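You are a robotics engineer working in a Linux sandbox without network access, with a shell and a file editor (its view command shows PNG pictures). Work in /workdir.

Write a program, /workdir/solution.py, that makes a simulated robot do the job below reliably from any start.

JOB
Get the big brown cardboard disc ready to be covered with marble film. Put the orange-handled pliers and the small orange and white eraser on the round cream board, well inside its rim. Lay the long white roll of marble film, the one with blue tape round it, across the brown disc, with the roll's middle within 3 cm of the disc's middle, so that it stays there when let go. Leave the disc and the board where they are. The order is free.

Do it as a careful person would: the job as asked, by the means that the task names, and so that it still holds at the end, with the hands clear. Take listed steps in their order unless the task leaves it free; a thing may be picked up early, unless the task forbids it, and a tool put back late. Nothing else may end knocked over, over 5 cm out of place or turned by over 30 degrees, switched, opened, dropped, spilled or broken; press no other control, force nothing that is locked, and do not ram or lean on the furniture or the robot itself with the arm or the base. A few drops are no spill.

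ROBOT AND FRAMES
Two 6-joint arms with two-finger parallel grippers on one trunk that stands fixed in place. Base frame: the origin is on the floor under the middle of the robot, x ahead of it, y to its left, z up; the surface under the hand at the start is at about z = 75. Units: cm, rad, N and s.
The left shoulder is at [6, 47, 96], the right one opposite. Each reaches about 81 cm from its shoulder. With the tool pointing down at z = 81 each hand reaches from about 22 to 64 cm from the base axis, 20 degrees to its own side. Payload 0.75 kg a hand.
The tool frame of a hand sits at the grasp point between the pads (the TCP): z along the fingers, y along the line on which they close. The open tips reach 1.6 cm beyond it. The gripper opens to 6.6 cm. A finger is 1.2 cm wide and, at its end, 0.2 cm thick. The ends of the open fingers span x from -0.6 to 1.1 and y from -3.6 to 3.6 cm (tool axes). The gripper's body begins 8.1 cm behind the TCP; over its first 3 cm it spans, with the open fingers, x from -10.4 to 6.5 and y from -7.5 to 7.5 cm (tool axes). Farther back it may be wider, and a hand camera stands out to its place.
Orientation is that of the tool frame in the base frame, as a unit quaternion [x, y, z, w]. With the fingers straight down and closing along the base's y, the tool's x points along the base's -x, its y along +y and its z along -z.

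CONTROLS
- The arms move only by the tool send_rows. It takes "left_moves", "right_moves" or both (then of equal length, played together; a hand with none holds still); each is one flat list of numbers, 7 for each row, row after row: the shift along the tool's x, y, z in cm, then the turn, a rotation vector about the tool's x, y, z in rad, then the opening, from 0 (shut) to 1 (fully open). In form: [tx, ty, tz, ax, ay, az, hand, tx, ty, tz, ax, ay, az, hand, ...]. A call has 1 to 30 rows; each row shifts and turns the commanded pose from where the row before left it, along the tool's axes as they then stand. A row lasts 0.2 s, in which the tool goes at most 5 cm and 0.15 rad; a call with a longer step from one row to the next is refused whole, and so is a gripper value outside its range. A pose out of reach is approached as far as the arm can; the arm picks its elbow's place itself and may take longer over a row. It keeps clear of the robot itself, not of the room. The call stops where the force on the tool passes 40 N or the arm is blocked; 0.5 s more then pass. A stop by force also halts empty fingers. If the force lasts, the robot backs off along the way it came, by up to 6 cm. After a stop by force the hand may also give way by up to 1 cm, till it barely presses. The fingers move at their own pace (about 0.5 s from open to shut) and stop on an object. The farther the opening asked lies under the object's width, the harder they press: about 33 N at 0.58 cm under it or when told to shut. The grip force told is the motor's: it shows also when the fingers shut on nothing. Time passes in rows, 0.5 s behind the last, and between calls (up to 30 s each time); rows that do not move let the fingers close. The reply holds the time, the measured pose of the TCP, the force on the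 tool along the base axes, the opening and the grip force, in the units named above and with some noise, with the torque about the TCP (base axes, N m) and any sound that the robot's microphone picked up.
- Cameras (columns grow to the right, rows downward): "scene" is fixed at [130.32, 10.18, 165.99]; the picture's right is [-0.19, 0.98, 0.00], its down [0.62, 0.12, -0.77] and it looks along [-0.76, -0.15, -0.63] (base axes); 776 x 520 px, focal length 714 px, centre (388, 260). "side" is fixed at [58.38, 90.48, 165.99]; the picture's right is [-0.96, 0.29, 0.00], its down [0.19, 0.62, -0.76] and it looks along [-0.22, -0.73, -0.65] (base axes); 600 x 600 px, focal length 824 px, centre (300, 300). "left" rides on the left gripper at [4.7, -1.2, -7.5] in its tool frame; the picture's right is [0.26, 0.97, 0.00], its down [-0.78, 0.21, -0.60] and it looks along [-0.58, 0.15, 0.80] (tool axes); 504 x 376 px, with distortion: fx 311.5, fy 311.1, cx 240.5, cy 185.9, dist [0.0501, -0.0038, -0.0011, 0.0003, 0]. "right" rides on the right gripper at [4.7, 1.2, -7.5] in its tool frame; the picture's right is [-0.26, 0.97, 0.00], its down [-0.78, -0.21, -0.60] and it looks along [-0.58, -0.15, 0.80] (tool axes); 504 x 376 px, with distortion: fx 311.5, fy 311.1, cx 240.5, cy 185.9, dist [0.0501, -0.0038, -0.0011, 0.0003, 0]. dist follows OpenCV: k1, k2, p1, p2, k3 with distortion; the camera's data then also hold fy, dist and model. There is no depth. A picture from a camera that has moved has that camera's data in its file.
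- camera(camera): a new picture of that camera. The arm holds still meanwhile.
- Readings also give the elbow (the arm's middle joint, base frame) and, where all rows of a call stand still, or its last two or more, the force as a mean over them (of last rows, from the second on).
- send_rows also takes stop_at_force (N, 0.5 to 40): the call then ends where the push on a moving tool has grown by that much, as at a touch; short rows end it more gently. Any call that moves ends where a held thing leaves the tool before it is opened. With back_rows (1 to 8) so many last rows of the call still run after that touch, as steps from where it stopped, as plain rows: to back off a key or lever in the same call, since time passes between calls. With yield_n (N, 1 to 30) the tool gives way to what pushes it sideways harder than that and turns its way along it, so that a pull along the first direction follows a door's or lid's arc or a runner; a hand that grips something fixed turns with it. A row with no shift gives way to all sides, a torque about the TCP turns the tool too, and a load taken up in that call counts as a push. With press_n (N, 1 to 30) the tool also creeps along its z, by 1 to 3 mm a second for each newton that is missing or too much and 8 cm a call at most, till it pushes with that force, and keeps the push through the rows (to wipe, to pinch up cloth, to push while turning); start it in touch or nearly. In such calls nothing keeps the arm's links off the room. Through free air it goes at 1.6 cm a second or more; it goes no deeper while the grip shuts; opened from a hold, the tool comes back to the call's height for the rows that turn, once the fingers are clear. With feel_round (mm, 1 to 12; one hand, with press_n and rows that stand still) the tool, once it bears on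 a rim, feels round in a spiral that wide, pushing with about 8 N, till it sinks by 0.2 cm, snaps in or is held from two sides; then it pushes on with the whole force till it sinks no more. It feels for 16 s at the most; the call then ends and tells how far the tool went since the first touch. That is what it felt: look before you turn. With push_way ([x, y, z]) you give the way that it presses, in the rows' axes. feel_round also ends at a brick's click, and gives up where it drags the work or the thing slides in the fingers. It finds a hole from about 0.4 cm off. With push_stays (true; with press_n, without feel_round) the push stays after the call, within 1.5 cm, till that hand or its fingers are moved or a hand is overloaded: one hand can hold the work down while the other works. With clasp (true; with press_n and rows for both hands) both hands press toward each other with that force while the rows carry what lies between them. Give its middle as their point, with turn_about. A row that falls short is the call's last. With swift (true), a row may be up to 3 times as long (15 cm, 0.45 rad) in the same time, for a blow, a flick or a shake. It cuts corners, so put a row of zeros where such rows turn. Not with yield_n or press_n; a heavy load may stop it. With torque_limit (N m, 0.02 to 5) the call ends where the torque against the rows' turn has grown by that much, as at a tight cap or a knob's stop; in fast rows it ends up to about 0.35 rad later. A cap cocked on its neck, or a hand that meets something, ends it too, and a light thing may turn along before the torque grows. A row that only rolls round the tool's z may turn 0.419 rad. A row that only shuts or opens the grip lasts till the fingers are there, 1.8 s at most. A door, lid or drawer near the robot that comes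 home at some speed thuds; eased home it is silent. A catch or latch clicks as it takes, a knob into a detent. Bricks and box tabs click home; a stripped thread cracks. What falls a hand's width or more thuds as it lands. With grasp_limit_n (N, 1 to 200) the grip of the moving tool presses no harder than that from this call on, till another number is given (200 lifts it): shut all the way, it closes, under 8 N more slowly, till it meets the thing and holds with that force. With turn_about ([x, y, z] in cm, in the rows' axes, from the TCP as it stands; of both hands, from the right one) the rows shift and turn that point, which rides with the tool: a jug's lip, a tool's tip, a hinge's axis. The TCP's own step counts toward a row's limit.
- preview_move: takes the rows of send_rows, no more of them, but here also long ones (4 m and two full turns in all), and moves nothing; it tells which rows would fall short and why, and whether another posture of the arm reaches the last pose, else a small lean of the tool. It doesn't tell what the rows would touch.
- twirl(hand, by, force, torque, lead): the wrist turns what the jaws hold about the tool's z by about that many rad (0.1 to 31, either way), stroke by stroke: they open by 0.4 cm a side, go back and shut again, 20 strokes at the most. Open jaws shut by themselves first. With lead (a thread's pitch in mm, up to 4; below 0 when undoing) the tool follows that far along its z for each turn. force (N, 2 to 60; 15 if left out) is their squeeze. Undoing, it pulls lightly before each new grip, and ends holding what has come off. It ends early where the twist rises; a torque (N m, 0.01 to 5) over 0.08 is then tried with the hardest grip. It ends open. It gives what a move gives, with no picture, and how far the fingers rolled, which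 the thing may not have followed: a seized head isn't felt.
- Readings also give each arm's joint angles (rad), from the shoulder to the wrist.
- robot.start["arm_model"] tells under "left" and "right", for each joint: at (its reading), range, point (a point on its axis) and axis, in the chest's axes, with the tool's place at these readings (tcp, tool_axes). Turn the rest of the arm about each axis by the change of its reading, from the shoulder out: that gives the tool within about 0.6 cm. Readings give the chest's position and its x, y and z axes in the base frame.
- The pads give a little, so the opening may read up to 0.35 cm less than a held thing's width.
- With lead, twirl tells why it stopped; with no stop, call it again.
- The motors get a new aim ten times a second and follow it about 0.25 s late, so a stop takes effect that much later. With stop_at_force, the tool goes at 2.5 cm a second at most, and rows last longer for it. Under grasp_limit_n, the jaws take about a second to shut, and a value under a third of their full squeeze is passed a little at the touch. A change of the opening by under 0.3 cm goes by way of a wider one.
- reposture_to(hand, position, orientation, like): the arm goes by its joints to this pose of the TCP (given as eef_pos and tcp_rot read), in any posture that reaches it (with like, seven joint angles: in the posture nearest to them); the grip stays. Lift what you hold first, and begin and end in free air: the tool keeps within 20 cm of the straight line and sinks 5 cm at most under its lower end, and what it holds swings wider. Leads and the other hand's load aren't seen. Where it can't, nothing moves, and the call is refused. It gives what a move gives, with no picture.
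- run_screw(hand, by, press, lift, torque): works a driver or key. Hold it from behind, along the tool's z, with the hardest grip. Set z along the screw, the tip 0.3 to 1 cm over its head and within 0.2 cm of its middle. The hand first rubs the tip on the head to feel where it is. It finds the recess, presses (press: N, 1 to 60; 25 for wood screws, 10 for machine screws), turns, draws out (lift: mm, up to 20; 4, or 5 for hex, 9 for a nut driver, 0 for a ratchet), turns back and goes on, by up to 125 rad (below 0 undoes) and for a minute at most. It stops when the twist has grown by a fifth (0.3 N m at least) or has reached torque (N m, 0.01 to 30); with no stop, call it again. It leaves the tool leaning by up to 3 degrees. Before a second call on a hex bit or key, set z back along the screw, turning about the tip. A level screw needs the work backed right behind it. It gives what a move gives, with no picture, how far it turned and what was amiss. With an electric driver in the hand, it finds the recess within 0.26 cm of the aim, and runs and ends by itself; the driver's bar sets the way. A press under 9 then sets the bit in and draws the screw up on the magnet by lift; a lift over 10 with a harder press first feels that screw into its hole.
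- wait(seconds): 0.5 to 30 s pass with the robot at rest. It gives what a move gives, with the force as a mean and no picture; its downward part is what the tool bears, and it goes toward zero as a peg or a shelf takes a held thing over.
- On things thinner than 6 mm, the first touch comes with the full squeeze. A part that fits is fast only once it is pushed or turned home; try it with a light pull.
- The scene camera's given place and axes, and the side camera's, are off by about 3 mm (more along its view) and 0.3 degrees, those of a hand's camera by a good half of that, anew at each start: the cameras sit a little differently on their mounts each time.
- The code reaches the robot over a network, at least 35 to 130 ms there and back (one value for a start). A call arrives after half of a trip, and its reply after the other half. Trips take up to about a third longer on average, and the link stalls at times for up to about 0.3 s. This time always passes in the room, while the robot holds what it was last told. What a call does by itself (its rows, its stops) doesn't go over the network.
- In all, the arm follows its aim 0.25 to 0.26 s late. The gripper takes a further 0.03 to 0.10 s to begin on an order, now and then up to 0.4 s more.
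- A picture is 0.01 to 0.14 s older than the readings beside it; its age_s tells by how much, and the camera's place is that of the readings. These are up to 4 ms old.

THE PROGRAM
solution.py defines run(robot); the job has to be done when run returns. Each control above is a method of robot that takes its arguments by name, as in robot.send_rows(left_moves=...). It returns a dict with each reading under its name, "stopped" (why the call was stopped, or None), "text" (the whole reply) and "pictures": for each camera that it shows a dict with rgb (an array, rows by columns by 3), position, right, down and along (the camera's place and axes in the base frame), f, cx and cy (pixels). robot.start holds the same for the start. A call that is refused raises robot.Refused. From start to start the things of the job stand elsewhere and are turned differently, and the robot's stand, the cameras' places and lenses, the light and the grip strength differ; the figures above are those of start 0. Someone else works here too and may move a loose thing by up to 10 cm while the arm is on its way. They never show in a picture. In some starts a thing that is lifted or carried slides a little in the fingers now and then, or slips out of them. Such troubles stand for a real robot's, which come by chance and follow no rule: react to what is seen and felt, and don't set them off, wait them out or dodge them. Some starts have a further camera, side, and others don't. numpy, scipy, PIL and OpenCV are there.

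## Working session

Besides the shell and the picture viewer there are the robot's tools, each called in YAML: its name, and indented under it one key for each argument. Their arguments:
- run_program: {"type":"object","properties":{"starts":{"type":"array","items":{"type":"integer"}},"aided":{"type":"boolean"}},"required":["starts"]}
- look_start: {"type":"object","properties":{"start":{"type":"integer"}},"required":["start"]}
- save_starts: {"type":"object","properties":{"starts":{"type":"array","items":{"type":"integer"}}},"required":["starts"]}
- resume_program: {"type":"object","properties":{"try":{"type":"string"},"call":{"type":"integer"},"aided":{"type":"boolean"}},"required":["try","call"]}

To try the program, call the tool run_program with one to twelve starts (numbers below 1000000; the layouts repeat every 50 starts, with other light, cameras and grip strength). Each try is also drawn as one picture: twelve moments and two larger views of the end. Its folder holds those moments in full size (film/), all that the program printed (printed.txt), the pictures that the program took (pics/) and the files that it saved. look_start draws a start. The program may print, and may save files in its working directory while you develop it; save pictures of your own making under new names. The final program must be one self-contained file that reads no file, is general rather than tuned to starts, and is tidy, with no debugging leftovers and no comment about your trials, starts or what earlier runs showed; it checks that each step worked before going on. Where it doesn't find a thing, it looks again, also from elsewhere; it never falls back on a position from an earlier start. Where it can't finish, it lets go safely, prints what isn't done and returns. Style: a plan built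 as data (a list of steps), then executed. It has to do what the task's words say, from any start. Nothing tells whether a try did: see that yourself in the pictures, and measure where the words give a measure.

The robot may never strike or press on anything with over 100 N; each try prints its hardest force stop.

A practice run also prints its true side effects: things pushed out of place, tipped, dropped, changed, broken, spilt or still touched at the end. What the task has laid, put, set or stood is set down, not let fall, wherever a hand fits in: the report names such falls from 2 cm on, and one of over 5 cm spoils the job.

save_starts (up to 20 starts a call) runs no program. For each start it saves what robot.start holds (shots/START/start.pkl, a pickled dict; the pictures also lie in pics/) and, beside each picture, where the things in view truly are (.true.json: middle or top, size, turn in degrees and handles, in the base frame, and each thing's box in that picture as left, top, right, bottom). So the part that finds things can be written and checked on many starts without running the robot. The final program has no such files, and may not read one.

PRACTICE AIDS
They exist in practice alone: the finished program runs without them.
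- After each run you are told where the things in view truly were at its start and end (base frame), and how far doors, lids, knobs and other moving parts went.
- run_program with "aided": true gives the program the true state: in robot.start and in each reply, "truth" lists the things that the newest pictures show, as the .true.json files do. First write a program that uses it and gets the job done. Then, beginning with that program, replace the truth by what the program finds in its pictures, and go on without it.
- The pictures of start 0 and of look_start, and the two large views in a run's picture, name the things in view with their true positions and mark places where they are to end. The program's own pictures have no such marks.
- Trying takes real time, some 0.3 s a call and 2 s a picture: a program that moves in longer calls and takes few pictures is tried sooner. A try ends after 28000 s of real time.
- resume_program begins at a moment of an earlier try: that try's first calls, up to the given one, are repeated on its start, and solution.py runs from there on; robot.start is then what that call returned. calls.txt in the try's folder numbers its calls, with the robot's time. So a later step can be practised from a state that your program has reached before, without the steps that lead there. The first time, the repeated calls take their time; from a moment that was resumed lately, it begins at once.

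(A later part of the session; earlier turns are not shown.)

```bash
cd /workdir && ls && cat build.sh && wc -l src/* && cat src/a_vision.py
```

```text
an1.py
an2.py
an3.py
an4.py
build.sh
common.py
pics
reg0.py
runs
shots
solution.py
src
src_old
start0
t_clut.py
t_dbg.py
t_plan.py
t_reg.py
t_roll.py
t_vis.py
tab.py
#!/bin/bash
cd /workdir; cat src/a_vision.py src/b_arm.py src/c_plan.py src/d_job.py > solution.py
[ "$1" = dev ] && cat src/z_dev.py >> solution.py
python3 -c "import ast;ast.parse(open('solution.py').read())" && wc -l solution.py
  411 src/a_vision.py
  206 src/b_arm.py
  257 src/c_plan.py
  206 src/d_job.py
   55 src/x_exp1.py
   25 src/x_exp2.py
   27 src/x_exp3.py
   44 src/z_dev.py
 1231 total
"""Clear the brown cardboard disc and lay the roll of marble film across it.

All places are measured in the frame of the fixed scene camera.  The arms' readings are off
by some degrees, so a hand finds its true pose by matching the table's marble veins in its own
picture with those in the scene picture.  Units: cm, rad, N.
"""
from collections import Counter
from dataclasses import dataclass
from itertools import product

import cv2
import numpy as np
from scipy.optimize import least_squares, minimize
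from scipy.spatial.transform import Rotation

TABLE_Z = 75.0
TABLE_AREA = (8.0, 95.0, -62.0, 62.0)      # x from, x to, y from, y to
PLATE_FRONT, PLATE_TOP = 18.3, 83.8        # the robot's base plate, which overhangs the table
UP = np.array([0.0, 0.0, 1.0])


# ---------------------------------------------------------------- geometry

def heading(yaw):
    return np.stack([np.cos(yaw), np.sin(yaw)], axis=-1)


def bearing(vector):
    return np.arctan2(vector[..., 1], vector[..., 0])


def length(vector):
    return np.linalg.norm(vector, axis=-1)


def at_height(xy, z):
    return np.insert(xy, 2, z, axis=-1)


def wrap(angle, period=2 * np.pi):
    return (angle + period / 2) % period - period / 2


def ramp(value, zero, one):
    return np.clip((value - zero) / (one - zero), 0.0, 1.0)


def blur(image, sigma):
    return cv2.GaussianBlur(image, (0, 0), sigma)


def square(centre, half):
    return centre[0] - half, centre[0] + half, centre[1] - half, centre[1] + half


def grid(area, step):
    return np.dstack(np.meshgrid(np.arange(*area[:2], step), np.arange(*area[2:], step), indexing="ij"))


@dataclass
class Spot:
    """Where a thing lies on the table; with arrays for xy and yaw, many such spots at once."""
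    xy: np.ndarray
    yaw: float = 0.0
    match: float = 1.0

    def to_table(self, points):
        along, across = np.transpose(points)[..., None]
        ahead = heading(self.yaw)[..., None, :]
        return self.xy[..., None, :] + along * ahead + across * ahead[..., ::-1] * (-1, 1)

    def __getitem__(self, index):
        return Spot(self.xy[index], self.yaw[index])

    def __str__(self):
        return f"({self.xy[0]:.1f}, {self.xy[1]:.1f}) at {np.degrees(self.yaw):.0f} deg"


# ---------------------------------------------------------------- pictures

class View:
    """A picture together with the pose of its camera."""

    def __init__(self, picture, hidden=None):
        self.lens = picture
        self.position = np.array(picture["position"], float)
        self.axes = np.column_stack([picture[k] for k in ("right", "down", "along")])
        self.rgb = self._white_balanced(np.asarray(picture["rgb"], np.float32))
        self.black = self.rgb.max(axis=2) < 0.35
        self.clear = np.ones(self.black.shape, np.float32)
        self.clear[:2] = self.clear[-2:] = self.clear[:, :2] = self.clear[:, -2:] = 0
        if hidden is not None:
            self.clear[cv2.dilate((hidden & self.black).astype(np.uint8), np.ones((7, 7))) > 0] = 0

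    @staticmethod
    def _white_balanced(rgb):
        """Scale the colours so that the marble, the grey thing with veins, reads about 1."""
        grey = rgb.mean(axis=2)
        greyish = (rgb.min(axis=2) > 0.72 * rgb.max(axis=2)) & (rgb.max(axis=2) < 250)
        greyish &= grey > 0.55 * np.percentile(grey, 90)
        fine = np.log(blur(grey, 1.0) + 5) - np.log(blur(grey, 3.0) + 5)
        marble = greyish & (blur(np.minimum(np.abs(fine), 0.05), 5.0) > 0.012)
        pixels = rgb[marble] if marble.sum() > 500 else rgb[grey >= np.median(grey)]
        tint = np.median((pixels + 1) / (pixels[:, 1:2] + 1), axis=0)
        return (rgb / (np.clip(tint, 0.85, 1.15) * np.percentile(pixels[:, 1], 70))).astype(np.float32)

    def project(self, points):
        """Columns and rows of points; those that the camera faces away from get column -1."""
        rays = (points - self.position) @ self.axes
        ahead = rays[..., 2] > 0.6 * length(rays)
        depth = np.where(ahead, rays[..., 2], 1e3)
        u, v = rays[..., 0] / depth, rays[..., 1] / depth
        k1, k2, p1, p2, k3 = self.lens.get("dist", np.zeros(5))
        r = u * u + v * v
        gain = 1 + r * (k1 + r * (k2 + r * k3))
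        u, v = (u * gain + 2 * p1 * u * v + p2 * (r + 2 * u * u),
                v * gain + 2 * p2 * u * v + p1 * (r + 2 * v * v))
        col = self.lens["cx"] - 0.5 + self.lens["f"] * u
        row = self.lens["cy"] - 0.5 + self.lens.get("fy", self.lens["f"]) * v
        return np.where(ahead, col, -1).astype(np.float32), row.astype(np.float32)

    def top(self, area, step, z):
        """The plane at height z seen from above (rows along x), and which cells are in sight."""
        col, row = self.project(at_height(grid(area, step), z))
        return (cv2.remap(self.rgb, col, row, cv2.INTER_LINEAR),
                cv2.remap(self.clear, col, row, cv2.INTER_NEAREST) > 0)

    def leave_out(self, thing, spot):
        """From now on, ignore the part of the picture that a found thing takes up."""
        outline = spot.to_table(thing.outline + 0.5 * np.sign(thing.outline))
        corners = np.vstack([at_height(outline, TABLE_Z + z) for z in (0, thing.height)])
        pixels = np.column_stack(self.project(corners)).astype(np.int32)
        cv2.fillConvexPoly(self.clear, cv2.convexHull(pixels), 0)


def colour_map(rgb, colour, step):
    """How surely (0 to 1) each cell of a top view has the named colour."""
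    if colour == "cream":
        rgb = blur(rgb, 0.3 / step)
    r, g, b = np.moveaxis(rgb + 0.02, 2, 0)
    bright = np.maximum(np.maximum(r, g), b)
    warmth = (r - b) / bright
    hue = (g - b) / np.maximum(r - b, 0.01)
    if colour == "black":
        return np.maximum(ramp(bright, 0.26, 0.18),
                          ramp(bright, 0.55, 0.42) * ramp(np.abs(warmth), 0.32, 0.24))
    lit = ramp(bright, 0.18, 0.26)
    if colour == "red":
        return lit * ramp(warmth, 0.22, 0.34) * ramp(hue, 0.3, 0.24)
    if colour == "orange":
        return lit * ramp(warmth, 0.17, 0.26) * ramp(hue, 0.22, 0.28) * ramp(hue, 0.5, 0.44)
    if colour == "brown":
        return lit * ramp(warmth, 0.17, 0.27) * ramp(hue, 0.42, 0.48) * ramp(hue, 0.8, 0.7)
    if colour == "blue":
        return lit * ramp(-warmth, 0.22, 0.42) * ramp((g - r) / bright, 0.36, 0.28)
    grey = ramp(bright, 0.35, 0.5) * ramp(np.abs(warmth), 0.22, 0.14)
    if colour == "cream":
        return grey * ramp(np.log(g / b) - 0.7 * np.log(r / g), 0.012, 0.036)
    return grey


# ---------------------------------------------------------------- camera pose from the marble

VEIN_STEP = 0.2


def veins(view):
    """The table's pattern from above, freed of light and shade, and where it is in sight."""
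    rgb, seen = view.top(TABLE_AREA, VEIN_STEP, TABLE_Z)
    grey = rgb.mean(axis=2)
    seen &= (grey > 0.38) & (rgb.min(axis=2) > 0.7 * rgb.max(axis=2))
    seen = cv2.erode(seen.astype(np.float32), np.ones((5, 5)))

    def mean(image, radius):
        return blur(image * seen, radius / VEIN_STEP) / (blur(seen, radius / VEIN_STEP) + 1e-6)

    shade = np.log(grey + 0.03)
    detail = (mean(shade, 0.15) - mean(shade, 0.8)) * seen
    return (detail / np.sqrt(mean(detail ** 2, 1.5) + 0.015 ** 2)).astype(np.float32), seen


def vein_pairs(view, pattern, search, size):
    """Table points as the view places them, and the same points as the pattern places them."""
    own, seen = veins(view)
    reach, half = int(search / VEIN_STEP), int(size / VEIN_STEP)
    padded = np.pad(pattern, reach)
    pairs = []
    for i in range(half, own.shape[0] - half, 9):
        for j in range(half, own.shape[1] - half, 9):
            cells = np.s_[i - half:i + half + 1, j - half:j + half + 1]
            if not seen[i, j] or seen[cells].mean() < 0.7 or own[cells].std() < 0.5:
                continue
            window = padded[i - half:i + half + 1 + 2 * reach, j - half:j + half + 1 + 2 * reach]
            score = cv2.matchTemplate(window, own[cells], cv2.TM_CCORR) / np.sum(own[cells] ** 2)
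            a, b = np.unravel_index(score.argmax(), score.shape)
            if score[a, b] < 0.3 or min(a, b) == 0 or max(a, b) == 2 * reach:
                continue
            peak = [0.5 * (s[0] - s[2]) / (s[0] - 2 * s[1] + s[2] - 1e-9)
                    for s in (score[a - 1:a + 2, b], score[a, b - 1:b + 2])]
            pairs.append([[i, j], [i + a + peak[0] - reach, j + b + peak[1] - reach]])
    pairs = np.reshape(pairs, (-1, 2, 2)) * VEIN_STEP + TABLE_AREA[::2]
    return pairs[:, 0], pairs[:, 1]


def register(view, pattern, pivot, doubt_turn, doubt_shift):
    """Correct the view's pose so that its veins fall on the pattern.

    Returns the correction as a turn about the pivot and a shift, or None without a sure match.
    """
    axes, position = view.axes, view.position
    doubt = np.array([doubt_turn] * 3 + [doubt_shift] * 2 + [min(doubt_shift, 0.25)])

    def corrected(change):
        turn = Rotation.from_rotvec(change[:3]).as_matrix()
        return turn @ axes, pivot + turn @ (position - pivot) + change[3:]

    def misfit(change, rays, points):
        turned, eye = corrected(change)
        ways = rays @ turned.T
        hits = eye[:2] + ways[:, :2] * (TABLE_Z - eye[2]) / ways[:, 2:]
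        spread = (0.05 + 0.012 * length(rays)) * np.sqrt(len(rays) / 15)    # far marble tells less
        return np.concatenate([((hits - points) / spread[:, None]).ravel(), change / doubt])

    change = np.zeros(6)
    for search, size, slack in ((8.0, 3.5, 0.6), (2.0, 2.5, 0.3), (0.8, 2.0, 0.2)):
        own, true = vein_pairs(view, pattern, search, size)
        agree = cv2.findHomography(own, true, cv2.RANSAC, slack)[1] if len(own) >= 15 else None
        if agree is None or agree.sum() < max(15, 0.25 * len(own)):
            view.axes, view.position = axes, position
            return None
        agree = agree.ravel() > 0
        rays = (at_height(own[agree], TABLE_Z) - view.position) @ view.axes
        change = least_squares(misfit, change, args=(rays, true[agree])).x
        view.axes, view.position = corrected(change)
    return Rotation.from_rotvec(change[:3]), change[3:]


# ---------------------------------------------------------------- the things and their looks

def bar(start, end, half_width):
    return np.array([(start, -half_width), (end, -half_width), (end, half_width), (start, half_width)])


def circle(radius):
    return radius * heading(np.linspace(0, 2 * np.pi, 60, endpoint=False))


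def both_sides(points):
    return [np.array(points), np.array(points) * (1, -1)]


def prism(colour, outlines, bottom, top):
    """A solid as a stack of slices: (height over the table, colour, outline)."""
    return [(z, colour, outline) for z in np.linspace(bottom, top, 1 + int((top - bottom) / 0.25))
            for outline in outlines]


def tube(colour, start, end, radius):
    return [(radius * (1 - np.cos(a)), colour, bar(start, end, radius * np.sin(a)))
            for a in np.linspace(0.2, np.pi - 0.2, 15)]


@dataclass(eq=False)
class Thing:
    name: str
    slices: list            # what it looks like
    colours: dict           # the colours it is known by, with their weights
    outline: np.ndarray     # what it covers on the table, long axis first
    period: float           # the turn after which it looks the same (0: round)
    step: float             # cell size for the fine fit

    @property
    def radius(self):
        return length(self.outline).max()

    @property
    def height(self):
        return max(z for z, _, _ in self.slices)

    @property
    def footprint(self):
        """Closely set points along the outline and the long axis."""
        ends = zip(self.outline, np.roll(self.outline, -1, axis=0))
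        edge = np.vstack([np.linspace(a, b, 1 + int(length(b - a) / 1.8), endpoint=False) for a, b in ends])
        return np.vstack([edge, edge[::4] * (1, 0)])

    def distance(self, spot, points):
        """How far points lie outside the thing's outline (inside: below zero)."""
        corners = spot.to_table(self.outline)
        outward = heading(bearing(np.roll(corners, -1, axis=0) - corners) - np.pi / 2)
        return np.max(points @ outward.T - np.sum(corners * outward, axis=1), axis=-1)


ROLL_RADIUS = 2.1
DISC = Thing("brown disc", prism("brown", [circle(14.4)], 0.3, 0.3), {"brown": 1},
             circle(14.4), 0, 0.2)
BOARD = Thing("cream board", prism("cream", [circle(15.5)], 0.2, 0.2), {"cream": 1},
              circle(15.5), 0, 0.2)
PLIERS = Thing(
    "pliers",
    prism("black", both_sides([(-9.0, 0), (-9.0, 0.25), (-7.5, 0.7), (-5.3, 1.1), (-4.2, 1.2),
                               (-1.9, 2.05), (-0.9, 2.1), (-0.9, 0)]), 0.75, 1.25)
    + prism("red", both_sides([(-0.8, 0.35), (-1.0, 1.5), (-0.8, 2.6), (-0.4, 2.95), (-0.1, 2.6),
                               (0.5, 2.6), (5.0, 2.9), (8.2, 2.7), (9.2, 2.2), (8.9, 1.6),
                               (5.8, 1.4), (1.9, 0.55)]), 0.45, 1.55)
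    + prism("black", both_sides([(0.4, 2.65), (0.55, 1.8), (0.9, 1.55), (1.8, 1.55), (2.3, 2.05),
                                 (6.5, 2.2), (8.2, 2.45), (8.3, 2.75), (5.0, 2.95)]), 0.45, 1.55),
    {"red": 1, "black": 0.5},
    np.array([(-9.1, -0.4), (-0.5, -3), (9.2, -3), (9.2, 3), (-0.5, 3), (-9.1, 0.4)]), 2 * np.pi, 0.08)
ERASER = Thing(
    "eraser",
    prism("white", [bar(-3.1, -0.85, 1.1), bar(2.9, 3.1, 1.1)], 0.3, 1.5)
    + prism("orange", [bar(-0.85, 2.9, 1.1)], 0.3, 1.5),
    {"orange": 1, "white": 0.3}, bar(-3.1, 3.1, 1.1), 2 * np.pi, 0.06)
ROLL = Thing(
    "film roll",
    tube("white", -22.5, -18.0, ROLL_RADIUS) + tube("blue", -18.0, -16.0, ROLL_RADIUS)
    + tube("white", -16.0, 16.0, ROLL_RADIUS)
    + tube("blue", 16.0, 18.0, ROLL_RADIUS) + tube("white", 18.0, 22.5, ROLL_RADIUS),
    {"blue": 1}, bar(-22.5, 22.5, ROLL_RADIUS), np.pi, 0.12)
LOOSE, MATS = (PLIERS, ERASER, ROLL), (DISC, BOARD)


class Canvas:
    """One view's top picture of an area, for comparison with drawings of one thing."""

    def __init__(self, view, thing, area, step):
        self.thing, self.area, self.step = thing, area, step
        self.slices = sorted(thing.slices, key=lambda s: s[0])
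        self.eye = view.position - TABLE_Z * UP
        self.level = 0.6 * thing.height
        rgb, seen = view.top(area, step, TABLE_Z + self.level)
        self.maps = {c: (colour_map(rgb, c, step) * seen).astype(np.float32) for c in thing.colours}
        self.unblocked = seen * (1 - colour_map(rgb, "black", step))       # the robot is black
        self.seen = seen if "black" in thing.colours else self.unblocked

    def draw(self, spot, corner, shape):
        """The thing at a spot as this camera would see it: one layer for each of its colours."""
        colours = list(self.thing.colours)
        image = np.zeros((*shape, len(colours)), np.uint8)
        for z, colour, outline in self.slices:
            scale = (self.eye[2] - self.level) / (self.eye[2] - z)
            points = self.eye[:2] + (spot.to_table(outline) - self.eye[:2]) * scale
            cells = np.round((points - corner)[:, ::-1] * 16 / self.step).astype(np.int32)
            cv2.fillPoly(image, [cells], [255 * (colour == c) for c in colours], shift=4)
        return {c: image[..., k].astype(np.float32) / 255 for k, c in enumerate(colours)}

    def halo(self, layers):
        """The strip round a drawing, where the thing's colours should have ended."""
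        body = np.minimum(sum(layers.values()), 1)
        width = 2 * int(np.clip(0.15 * self.thing.radius, 0.8, 1.5) / self.step) + 1
        return cv2.dilate(body, cv2.getStructuringElement(cv2.MORPH_ELLIPSE, (width, width))) - body

    def search(self):
        """The spot in the whole area that looks most like the thing."""
        half = int((self.thing.radius + 4) / self.step)
        middle = np.reshape(self.area, (2, 2)).mean(axis=1)
        turn = min(0.2, 1.2 / self.thing.radius)
        best, best_score = None, -np.inf
        for yaw in np.arange(0, self.thing.period or turn, turn):
            layers = self.draw(Spot(middle, yaw), middle - half * self.step, (2 * half + 1,) * 2)
            halo, score = self.halo(layers), 0
            for colour, weight in self.thing.colours.items():
                kernel = layers[colour] / layers[colour].sum() - halo / halo.sum()
                score = score + weight * cv2.filter2D(self.maps[colour], -1, kernel,
                                                      borderType=cv2.BORDER_CONSTANT)
            if score.max() > best_score:
                cell = np.unravel_index(score.argmax(), score.shape)
                best = Spot(np.multiply(cell, self.step) + self.area[::2], yaw)
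                best_score = score.max()
        return best

    def agreement(self, spot):
        """Area where drawing and picture agree in colour, less the area where they differ."""
        layers = self.draw(spot, self.area[::2], self.seen.shape)
        return self.step ** 2 * sum(weight * float(np.sum(layers[c] * (2 * self.maps[c] - self.seen)))
                                    for c, weight in self.thing.colours.items())

    def judge(self, spot):
        """The share of the thing's main colour that is in sight, and how well that part matches."""
        layers = self.draw(spot, self.area[::2], self.seen.shape)
        colour = next(iter(self.thing.colours))
        body, halo = layers[colour], self.halo(layers)
        inside = np.sum(body * self.maps[colour]) / (np.sum(body * self.unblocked) + 1e-6)
        outside = np.sum(halo * self.maps[colour]) / (np.sum(halo * self.unblocked) + 1e-6)
        return np.sum(body * self.unblocked) / (body.sum() + 1e-6), inside - outside


MIN_MATCH = 0.5


def refine(thing, views, spot, min_share):
    """Fit the thing near a spot to the views; None if it does not show there."""
    canvases = [Canvas(v, thing, square(spot.xy, thing.radius + 5), thing.step) for v in views]

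    def moved(change):
        return Spot(spot.xy + change[:2], spot.yaw + change[2] / thing.radius)

    fit = minimize(lambda change: -sum(c.agreement(moved(change)) for c in canvases), np.zeros(3),
                   method="Nelder-Mead",
                   options={"initial_simplex": np.vstack([np.zeros(3), 0.5 * np.eye(3)]) - 0.12,
                            "xatol": 0.02, "fatol": 0.02, "maxfev": 150})
    found = moved(fit.x)
    shares, matches = np.transpose([c.judge(found) for c in canvases])
    found.match = float(shares @ matches / (shares.sum() + 1e-6))
    return found if shares.sum() >= min_share and found.match >= MIN_MATCH else None


def locate(thing, view, min_share, area=TABLE_AREA):
    """Search an area for the thing."""
    return refine(thing, [view], Canvas(view, thing, area, 0.25).search(), min_share)
```

```bash
cd /workdir && cat src/b_arm.py
```

```text
# ---------------------------------------------------------------- the arms

class StepFailed(Exception):
    """A step did not work; the executor makes the hands safe, looks again and retries."""


FULL_GAP = 6.6
DOWN = Rotation.from_quat([0, 1, 0, 0])
WRIST_TO_TOOL = Rotation.from_matrix([[0, 0, 1], [0, 1, 0], [-1, 0, 0]])
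FRICTION_LAG = np.radians([0.1, 0.95, 0.5, 0.15, 0.25, 0.2])   # how far a moving joint trails its aim
HAND_CORNERS = ([(x, y, -8.1) for x in (-9.0, 6.5) for y in (-5.5, 5.5)]
                + [(0, y, z) for y, z in ((-7.5, -8.1), (7.5, -8.1), (-5, -4), (5, -4))])


def stacked(*columns):
    return np.stack(np.broadcast_arrays(*columns), axis=-1)


def tool_turn(facing, lean=0.0, bank=0.0):
    """Fingers down with the camera facing a heading, leant that way and banked to its left."""
    return Rotation.from_euler("ZXY", stacked(facing, bank, -lean)) * DOWN


class Arm:
    """One arm.  Poses are true ones in the scene's frame unless they are called readings."""

    def __init__(self, robot, name):
        self.robot, self.name, self.reply = robot, name, robot.start
        model = robot.start["arm_model"][name]
        points = np.array(model["point"])
        upper = points[3] - points[1]
        self.shoulder = points[1] + robot.start["chest position"]
        self.upper, self.fore = length(upper), length(points[5] - points[3])
        self.hand = length(model["tcp"] - points[5])
        self.lowest_rise = np.arcsin(upper[2] / self.upper) + model["at"][1] - model["range"][1][1]
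        self.error_turn, self.error_shift = Rotation.identity(), np.zeros(3)
        self.lag, self.opening = FRICTION_LAG, 1.0
        self.fingers = View(robot.start["pictures"][name]).black
        self.restart()

    def restart(self):
        """Take the measured pose as the commanded one."""
        self.aim = self.reading()
        self.posture = self.joints(*self.aim)
        self.way, self.sag = np.zeros(6), np.zeros(6)

    def reading(self):
        return (np.array(self.reply[self.name + "_eef_pos"], float),
                Rotation.from_quat(self.reply[self.name + "_tcp_rot"]))

    def pose(self):
        position, turn = self.reading()
        return position + self.error_shift, self.error_turn * turn

    def as_read(self, position, turn):
        return position - self.error_shift, self.error_turn.inv() * turn

    def gap(self):
        return self.reply[self.name + "_finger_gap"]

    def wrist(self, position, turn):
        return position - self.hand * turn.apply(UP) - self.shoulder

    def joints(self, position, turn):
        """Swing, rise of the upper arm, bend of the elbow and the three wrist angles."""
        wrist = self.wrist(position, turn)
        span = np.clip(length(wrist), 5.0, self.upper + self.fore - 1e-3)
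        rise = (np.arcsin(wrist[..., 2] / length(wrist))
                + np.arccos((self.upper ** 2 + span ** 2 - self.fore ** 2) / (2 * self.upper * span)))
        bend = np.arccos((span ** 2 - self.upper ** 2 - self.fore ** 2) / (2 * self.upper * self.fore))
        forearm = Rotation.from_euler("ZY", stacked(bearing(wrist), bend - rise))
        return np.hstack([stacked(bearing(wrist), rise, bend),
                          (forearm.inv() * turn * WRIST_TO_TOOL.inv()).as_euler("XYX")])

    def place_of(self, joints):
        swing, rise, bend = joints[:3]
        upper = Rotation.from_euler("ZY", [swing, -rise])
        forearm = Rotation.from_euler("ZY", [swing, bend - rise])
        turn = forearm * Rotation.from_euler("XYX", joints[3:]) * WRIST_TO_TOOL
        return (self.shoulder + upper.apply([self.upper, 0, 0]) + forearm.apply([self.fore, 0, 0])
                + self.hand * turn.apply(UP)), turn

    def strain(self, position, turn):
        """How hard poses are to take: 0 with room to spare, 1 at the last safe distance from a limit."""
        reading = self.as_read(position, turn)
        joints, span = self.joints(*reading), length(self.wrist(*reading))
        corners = np.array([reading[0] + turn.apply(corner) for corner in HAND_CORNERS])
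        off_plate = np.maximum(corners[..., 0] - PLATE_FRONT, corners[..., 2] - PLATE_TOP).min(axis=0)
        return np.max([(span + 8.0 - self.upper - self.fore) / 5.0,
                       (self.lowest_rise + 0.25 - joints[..., 1]) / 0.2,
                       (np.abs(joints[..., 5]) - 2.3) / 0.5,
                       (2.0 - off_plate) / 1.5], axis=0).clip(0)

    def send(self, rows):
        for first in range(0, len(rows), 30):
            flat = [float(value) for row in rows[first:first + 30] for value in row]
            try:
                self.reply = self.robot.send_rows(**{self.name + "_moves": flat})
            except self.robot.Refused as refusal:
                self.restart()
                raise StepFailed(f"a move of the {self.name} arm was refused: {refusal}")
            if self.reply["stopped"]:
                self.restart()
                raise StepFailed(f"the {self.name} arm was stopped: {self.reply['stopped']}")

    def follow(self, path, touching=False):
        """Run through joint postures, one a row, with each joint's aim ahead by its friction lag."""
        rows, old_way = [], self.way
        mark = self.posture if touching else self.joints(*self.reading())
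        for joints in path:
            moved = np.abs(joints - mark) > 0.0015
            self.way = np.where(moved, np.sign(joints - mark), self.way)
            mark = np.where(moved, joints, mark)
            position, turn = self.place_of(joints + self.sag + self.way * self.lag)
            shift, spin = position - self.aim[0], (self.aim[1].inv() * turn).as_rotvec()
            parts = 1 + int(max(length(shift) / 4.8, length(spin) / 0.145))
            for part in range(parts):
                axes = self.aim[1] * Rotation.from_rotvec(spin * part / parts)
                rows.append([*axes.inv().apply(shift / parts), *(spin / parts), self.opening])
            self.aim, self.posture = (position, turn), joints
        self.send(rows)
        if not touching:
            miss = wrap(self.posture - self.joints(*self.reading()))
            lead = self.sag + self.way * self.lag + miss
            self.lag = np.clip(self.lag + 0.3 * miss * self.way * (self.way * old_way < 0),
                               0.6 * FRICTION_LAG, 1.5 * FRICTION_LAG)
            self.sag = np.clip(lead - self.way * self.lag, -0.07, 0.07)

    def move(self, position, turn, speed=1.5, touching=False):
        """A straight move, at so many cm a row."""
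        start, start_turn = self.place_of(self.posture) if touching else self.reading()
        end, end_turn = self.as_read(position, turn)
        spin = (start_turn.inv() * end_turn).as_rotvec()
        count = 1 + int(max(length(end - start), 25 * length(spin)) / speed)
        share = np.arange(1, count + 1)[:, None] / count
        self.follow(self.joints(start + (end - start) * share,
                                start_turn * Rotation.from_rotvec(spin * share)), touching)

    def rise(self, height, speed):
        position, turn = self.pose()
        self.move(position + height * UP, turn, speed)

    def settle(self, position, turn, speed=1.5, tolerance=0.25):
        """Move, and correct what is left till the hand is there."""
        for _ in range(3):
            self.move(position, turn, speed)
            here, here_turn = self.pose()
            if length(here - position) < tolerance and (here_turn.inv() * turn).magnitude() < 0.02:
                break

    def swing_to(self, position, turn):
        """A move by the joints, for free air."""
        start, end = self.joints(*self.reading()), self.joints(*self.as_read(position, turn))
        count = 1 + int(np.max(np.abs(end - start) / [0.07, 0.1, 0.1, 0.1, 0.1, 0.11]))
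        self.follow(np.linspace(start, end, count + 1)[1:])

    def touch_down(self, position, turn, start):
        """Sink in small steps till the hand bears on something; tells how far above the aim that was.

        Friction alone can raise the force or hold the hand back, but not both at once.
        """
        least = np.full(2, np.inf)
        for height in np.arange(start, -1.6, -0.25):
            self.move(position + height * UP, turn, touching=height < start)
            above = self.pose()[0][2] - position[2]
            felt = np.array([above - height, self.reply[self.name + "_ft_force"][2]])
            least = np.minimum(least, felt)
            behind, push = felt - least
            if behind > 0.2 and push > 3.0 and behind * push > 2.0:
                break
        return above

    def set_gap(self, gap, rows=1):
        """Open or shut the fingers, evenly over so many rows."""
        start, self.opening = self.gap() / FULL_GAP, float(np.clip(gap / FULL_GAP, 0, 1))
        self.send([[0] * 6 + [v] for v in np.linspace(start, self.opening, rows + 1)[1:].clip(0, 1)])

    def placed(self, picture):
        """A picture from the hand's camera, with the camera where it truly is."""
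        view, tcp = View(picture, self.fingers), self.reading()[0]
        view.axes = self.error_turn.as_matrix() @ view.axes
        view.position = tcp + self.error_turn.apply(view.position - tcp) + self.error_shift
        return view

    def look(self):
        return self.placed(self.robot.camera(camera=self.name)["pictures"][self.name])

    def calibrate(self, view, pattern, doubt_shift=0.3):
        """Renew the hand's true pose from the marble in its view, if there is enough of it."""
        fix = register(view, pattern, self.pose()[0], 0.05, doubt_shift)
        if fix:
            self.error_turn, self.error_shift = fix[0] * self.error_turn, self.error_shift + fix[1]
        return view

    def park(self):
        """Rise, then tuck the hand away over the robot's own base, out of the cameras' sight."""
        position, turn = self.pose()
        if position[2] < TABLE_Z + 11:
            self.rise(3.0, 0.6)
            self.move(position + 5.0 * UP - 7.0 * turn.apply(UP), turn)
        inward = -np.sign(self.shoulder[1]) * np.radians(85)
        place = at_height(self.shoulder[:2] + 25 * heading(inward), TABLE_Z + 29)
        if length(position - place) > 4:
            self.swing_to(place, tool_turn(inward))
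```

```bash
cd /workdir && cat src/c_plan.py
```

```text
# ---------------------------------------------------------------- the plan

@dataclass(frozen=True)
class Step:
    """Lay a thing on one of the two round mats."""
    thing: Thing
    onto: Thing
    aim_within: float       # how far from the mat's middle the thing's middle may be aimed ...
    done_within: float      # ... and how far from it it may end
    balance: float          # where along the thing it hangs level in the fingers
    widths: tuple           # least, usual and greatest finger gap of a good hold
    tip_clearance: float    # height of the fingertips over the thing's underside
    margin: float           # room wanted round it
    leans: tuple            # degrees; a leaning hand reaches farther
    banks: tuple = (0,)
    drags: tuple = ()       # further holds, only good for drawing the thing along the table
    must_leave: tuple = ()  # things that have to be off the mat first

    def __str__(self):
        return f"{self.thing.name} onto the {self.onto.name}"


PLAN = [
    Step(PLIERS, onto=BOARD, aim_within=4.2, done_within=6.0, balance=-0.2,
         widths=(4.9, 5.9, 6.3), tip_clearance=0.3, margin=1.8, leans=(0, 10, 18, 25)),
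    Step(ERASER, onto=BOARD, aim_within=5.6, done_within=6.8, balance=0.0,
         widths=(0.8, 2.2, 2.7), tip_clearance=0.3, margin=1.6, leans=(0, 10, 18, 25)),
    Step(ROLL, onto=DISC, aim_within=0.0, done_within=1.8, balance=0.0,
         widths=(3.3, 4.2, 4.6), tip_clearance=0.5, margin=3.2, leans=(0, 10, 20, 29),
         banks=(0, -8, 8, -15, 15), drags=(-18, -13, -8, 8, 13, 18), must_leave=(PLIERS, ERASER)),
]


# ---------------------------------------------------------------- how to do a step

CARRY_HEIGHT = 1.9          # low, so that a thing that slips out hardly falls
RELAY_COST = 4.0            # of setting a thing down on the way, to take it again from nearer by
HAZARD_STEP = 0.4


def crowding(room, wanted):
    return 20 * ramp(room, wanted, 0) ** 2


def strain_cost(strain):
    return 1.5 * strain ** 2 + 40 * np.maximum(strain - 1, 0)


def hazard_map(view, places):
    """The cost of bringing a thing to each table cell: near clutter, or out of sight."""
    def nearness(mask, wanted):
        return crowding(HAZARD_STEP * cv2.distanceTransform(np.uint8(~mask), cv2.DIST_L2, 5), wanted)

    cells = grid(TABLE_AREA, HAZARD_STEP)
    rgb, seen = view.top(TABLE_AREA, HAZARD_STEP, TABLE_Z)
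    bright = rgb.max(axis=2)
    odd = seen & (cells[..., 0] > PLATE_FRONT + 4) & ((bright < 0.25) | (rgb.min(axis=2) < 0.62 * bright))
    _, labels, stats, _ = cv2.connectedComponentsWithStats(np.uint8(odd))
    points = cells[odd & (stats[labels, cv2.CC_STAT_AREA] >= 6)]
    clutter = np.zeros_like(odd)
    for height in np.arange(0, 4.1, 0.5):       # one picture does not tell how high they are
        shifted = points + (view.position[:2] - points) * height / (view.position[2] - TABLE_Z)
        clutter[cell_index(shifted, clutter.shape)] = True
    for thing, spot in places.items():
        clutter &= thing.distance(spot, cells) > 0
    return np.maximum(nearness(clutter, 4.5), 0.15 * nearness(bright == 0, 4.0))


def cell_index(points, shape):
    index = np.round((points - TABLE_AREA[::2]) / HAZARD_STEP).astype(int).clip(0, np.subtract(shape, 1))
    return index[..., 0], index[..., 1]


def all_spots(points, yaws):
    return Spot(np.repeat(points, len(yaws), axis=0), np.tile(yaws, len(points)))


def leg(start, end, count):
    """Spots on the way from one spot to another, closer together at both ends."""
    share = 0.5 - 0.5 * np.cos(np.linspace(0, np.pi, count + 1))
    return Spot(start.xy + np.outer(share, end.xy - start.xy), start.yaw + share * wrap(end.yaw - start.yaw))


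@dataclass
class Grip:
    """A way for a hand to hold a step's thing."""
    arm: Arm
    step: Step
    along: float
    flip: float
    lean: float
    bank: float

    @property
    def drags(self):
        return self.along != self.step.balance

    @property
    def cost(self):
        return (3.0 * self.lean ** 2 + 35 * self.bank ** 2 + 0.05 * abs(self.along - self.step.balance))

    def pose(self, spot, floor):
        """The tool's pose with the fingers astride the thing and their lowest corner on the floor."""
        turn = tool_turn(spot.yaw + self.flip, self.lean, self.bank)
        depth = ((1.6 * np.cos(self.lean) + 0.6 * np.sin(self.lean)) * np.cos(self.bank)
                 + 3.5 * abs(np.sin(self.bank)))
        middle = at_height(spot.to_table([(self.along, 0)])[..., 0, :], floor + self.step.thing.height / 2)
        middle, down = middle - turn.apply([0.25, 0, 0]), turn.apply(UP)
        return middle + down * ((floor + depth - middle[..., 2]) / down[..., 2])[..., None], turn


def finger_points(step, along):
    """Where the open fingers stand beside a thing."""
    side = min(step.widths[1] + 2.4, FULL_GAP) / 2 + 0.3
    return np.array(list(product(along + np.array([-1.0, 0, 1.0]), (-side, side))))


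@dataclass
class Transfer:
    """One pick and place: the grip, the spots it passes (first, via, last) and the height of the carry."""
    grip: Grip
    route: list
    lift: float


class Planner:
    """Finds the cheapest transfer for a step, given where everything was last seen."""

    def __init__(self, arms, places, hazard):
        self.arms, self.places, self.hazard = arms, places, hazard
        self.plate_front = PLATE_FRONT + np.mean([arm.error_shift[0] for arm in arms])

    def floor(self, points):
        return TABLE_Z + np.max([mat.height * (length(points - self.places[mat].xy) < mat.radius)
                                 for mat in MATS if mat in self.places], axis=0)

    def pose(self, grip, spot):
        return grip.pose(spot, self.floor(spot.to_table([(grip.along, 0)])[..., 0, :]))

    def room(self, points, things):
        """The least distance from each set of points to any of the things."""
        return np.min([np.full(points.shape[:-2], 99.0)]
                      + [t.distance(self.places[t], points).min(axis=-1) for t in things if t in self.places],
                      axis=0)

    def hazard_at(self, step, points):
        return (self.hazard[cell_index(points, self.hazard.shape)].max(axis=-1)
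                + crowding(points[..., 0].min(axis=-1) - self.plate_front, step.margin + 0.8))

    def grips(self, step):
        return [Grip(arm, step, along, flip, np.radians(lean), np.radians(bank)) for arm, along, flip, lean, bank
                in product(self.arms, (step.balance, *step.drags), (0, np.pi), step.leans, step.banks)]

    def reach_cost(self, grip, spots):
        return strain_cost(grip.arm.strain(*self.pose(grip, spots)))

    @staticmethod
    def covered(step, spots):
        return spots.to_table(np.vstack([step.thing.footprint, finger_points(step, step.balance)]))

    def spot_cost(self, step, spots):
        points = self.covered(step, spots)
        return self.hazard_at(step, points) + crowding(self.room(points, set(LOOSE) - {step.thing}), step.margin)

    def goals(self, step):
        """Spots where the step would be done, and what each costs."""
        middle = self.places[step.onto].xy
        offsets = np.vstack([[0, 0], *(r * circle(1.0)[::3] for r in np.arange(step.aim_within, 1, -0.7))])
        spots = all_spots(middle + offsets, np.radians(np.arange(0, 360, 15 if step.aim_within else 4)))
        cost = self.spot_cost(step, spots)
        if step.aim_within:
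            farthest = length(spots.to_table(step.thing.outline) - middle).max(axis=-1)
            cost += (length(spots.xy - middle) / step.aim_within) ** 2 + crowding(step.onto.radius - farthest, 4.5)
        return spots, cost

    def relays(self, step):
        """Spots between the thing and its mat where it could be set down for another grip."""
        start, middle = self.places[step.thing], self.places[step.onto].xy
        points = np.unique(np.round((np.linspace(start.xy, middle, 12)[:, None]
                                     + grid(square((0, 0), 8), 2).reshape(-1, 2)) / 2).reshape(-1, 2), axis=0) * 2
        turns = np.arange(-30, 31, 10) if step.drags else np.arange(-60, 61, 20)
        spots = all_spots(points, start.yaw + np.radians(turns))
        footprint = spots.to_table(step.thing.footprint)
        uneven = crowding(self.room(footprint, MATS), 2.0) if step.drags else 4 * np.ptp(self.floor(footprint), axis=1)
        return spots, self.spot_cost(step, spots) + uneven

    def best_route(self, grip, end):
        """The cheapest way to a spot, straight or round a corner, as (cost, transfer)."""
        thing, start = grip.step.thing, self.places[grip.step.thing]
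        others, options = [t for t in LOOSE if t is not thing and t in self.places], []
        halfway, way = leg(start, end, 2)[1], end.xy - start.xy
        for aside, yaw in product((0, -4, 4, -9, 9), (halfway.yaw, start.yaw, end.yaw)):
            via = Spot(halfway.xy + aside * heading(bearing(way) + np.pi / 2), yaw)
            legs = leg(start, via, 10), leg(via, end, 10)
            spots = Spot(np.vstack([part.xy for part in legs]), np.hstack([part.yaw for part in legs]))
            points = spots.to_table(thing.footprint)
            lift = CARRY_HEIGHT + max([0] + [t.height - 0.2 for t in others
                                             if self.room(points, [t]).min() < 0.7 * grip.step.margin])
            danger = self.hazard_at(grip.step, points) + grip.drags * crowding(self.room(points, (*MATS, *others)), 1.5)
            position, turn = self.pose(grip, spots)
            strain = grip.arm.strain(position + lift * UP, turn)
            cost = (danger.mean() + 0.3 * danger.max() + 0.3 * grip.step.margin * (lift - CARRY_HEIGHT) ** 2 + 0.04 * abs(aside)
                    + 0.1 * (yaw != halfway.yaw) + 40 * max(strain.max() - max(1, strain[0]), 0))
            options.append((cost, Transfer(grip, [start, via, end], lift)))
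        return min(options, key=lambda option: option[0])

    def room_left(self, step, spot, later):
        """What the later steps would cost, with this step's thing at a spot."""
        return sum(np.min(cost + crowding(step.thing.distance(spot, points).min(axis=-1), margin))
                   for points, cost, margin in later)

    def wishes(self, step, earlier):
        """The ground that a later step's goals cover, and their costs once the earlier things have gone."""
        cleared = Planner(self.arms, {t: s for t, s in self.places.items() if t not in earlier}, self.hazard)
        spots, cost = cleared.goals(step)
        cost += np.min([self.reach_cost(grip, spots) + grip.cost + min(self.take_cost(grip), RELAY_COST)
                        for grip in self.grips(step) if not grip.drags and abs(grip.bank) < 0.2], axis=0)
        return self.covered(step, spots), cost - cost.min(), step.margin

    def take_cost(self, grip):
        """The cost of taking the thing with this grip where it lies now."""
        spot = self.places[grip.step.thing]
        position, turn = self.pose(grip, spot)
        strain = grip.arm.strain(position, turn)
        fingers = spot.to_table(finger_points(grip.step, grip.along))
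        room = self.room(fingers, set(LOOSE) - {grip.step.thing})
        return strain_cost(strain) + 0.2 * crowding(room, 0.3) if strain < 1.15 and room > -0.3 else np.inf

    def plan(self, step, later_steps):
        """A transfer to the step's goal or, where no single grip gets there, to a spot on the way."""
        start, grips = self.places[step.thing], self.grips(step)
        (goals, goal_cost), (relays, relay_cost) = self.goals(step), self.relays(step)
        onward = np.min([self.reach_cost(grip, relays) + np.min(self.reach_cost(grip, goals) + goal_cost) + grip.cost
                         for grip in grips if not grip.drags and abs(grip.bank) < 0.2], axis=0)
        options = []
        for grip in grips:
            take = self.take_cost(grip) + grip.cost
            if take == np.inf:
                continue
            for spots, cost in ((relays, relay_cost + onward + RELAY_COST), (goals, goal_cost))[:2 - grip.drags]:
                strain = grip.arm.strain(*self.pose(grip, spots))
                total = take + cost + strain_cost(strain) + 0.05 * step.thing.radius * np.abs(wrap(spots.yaw - start.yaw))
                options += [(total[k], grip, spots[k]) for k in np.argsort(total)[:40] if strain[k] < 1.15]
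        later = [self.wishes(other, [s.thing for s in PLAN[:PLAN.index(other)]]) for other in later_steps]
        best_cost, best = np.inf, None
        for cost, grip, end in sorted(options, key=lambda option: option[0])[:150]:
            cost += self.room_left(step, end, later) if cost < best_cost else 0
            if cost < best_cost:
                extra, transfer = self.best_route(grip, end)
                if cost + extra < best_cost:
                    best_cost, best = cost + extra, transfer
        if best is None:
            raise StepFailed(f"no hand reaches the {step.thing.name}")
        self.last_cost = best_cost
        return best
```

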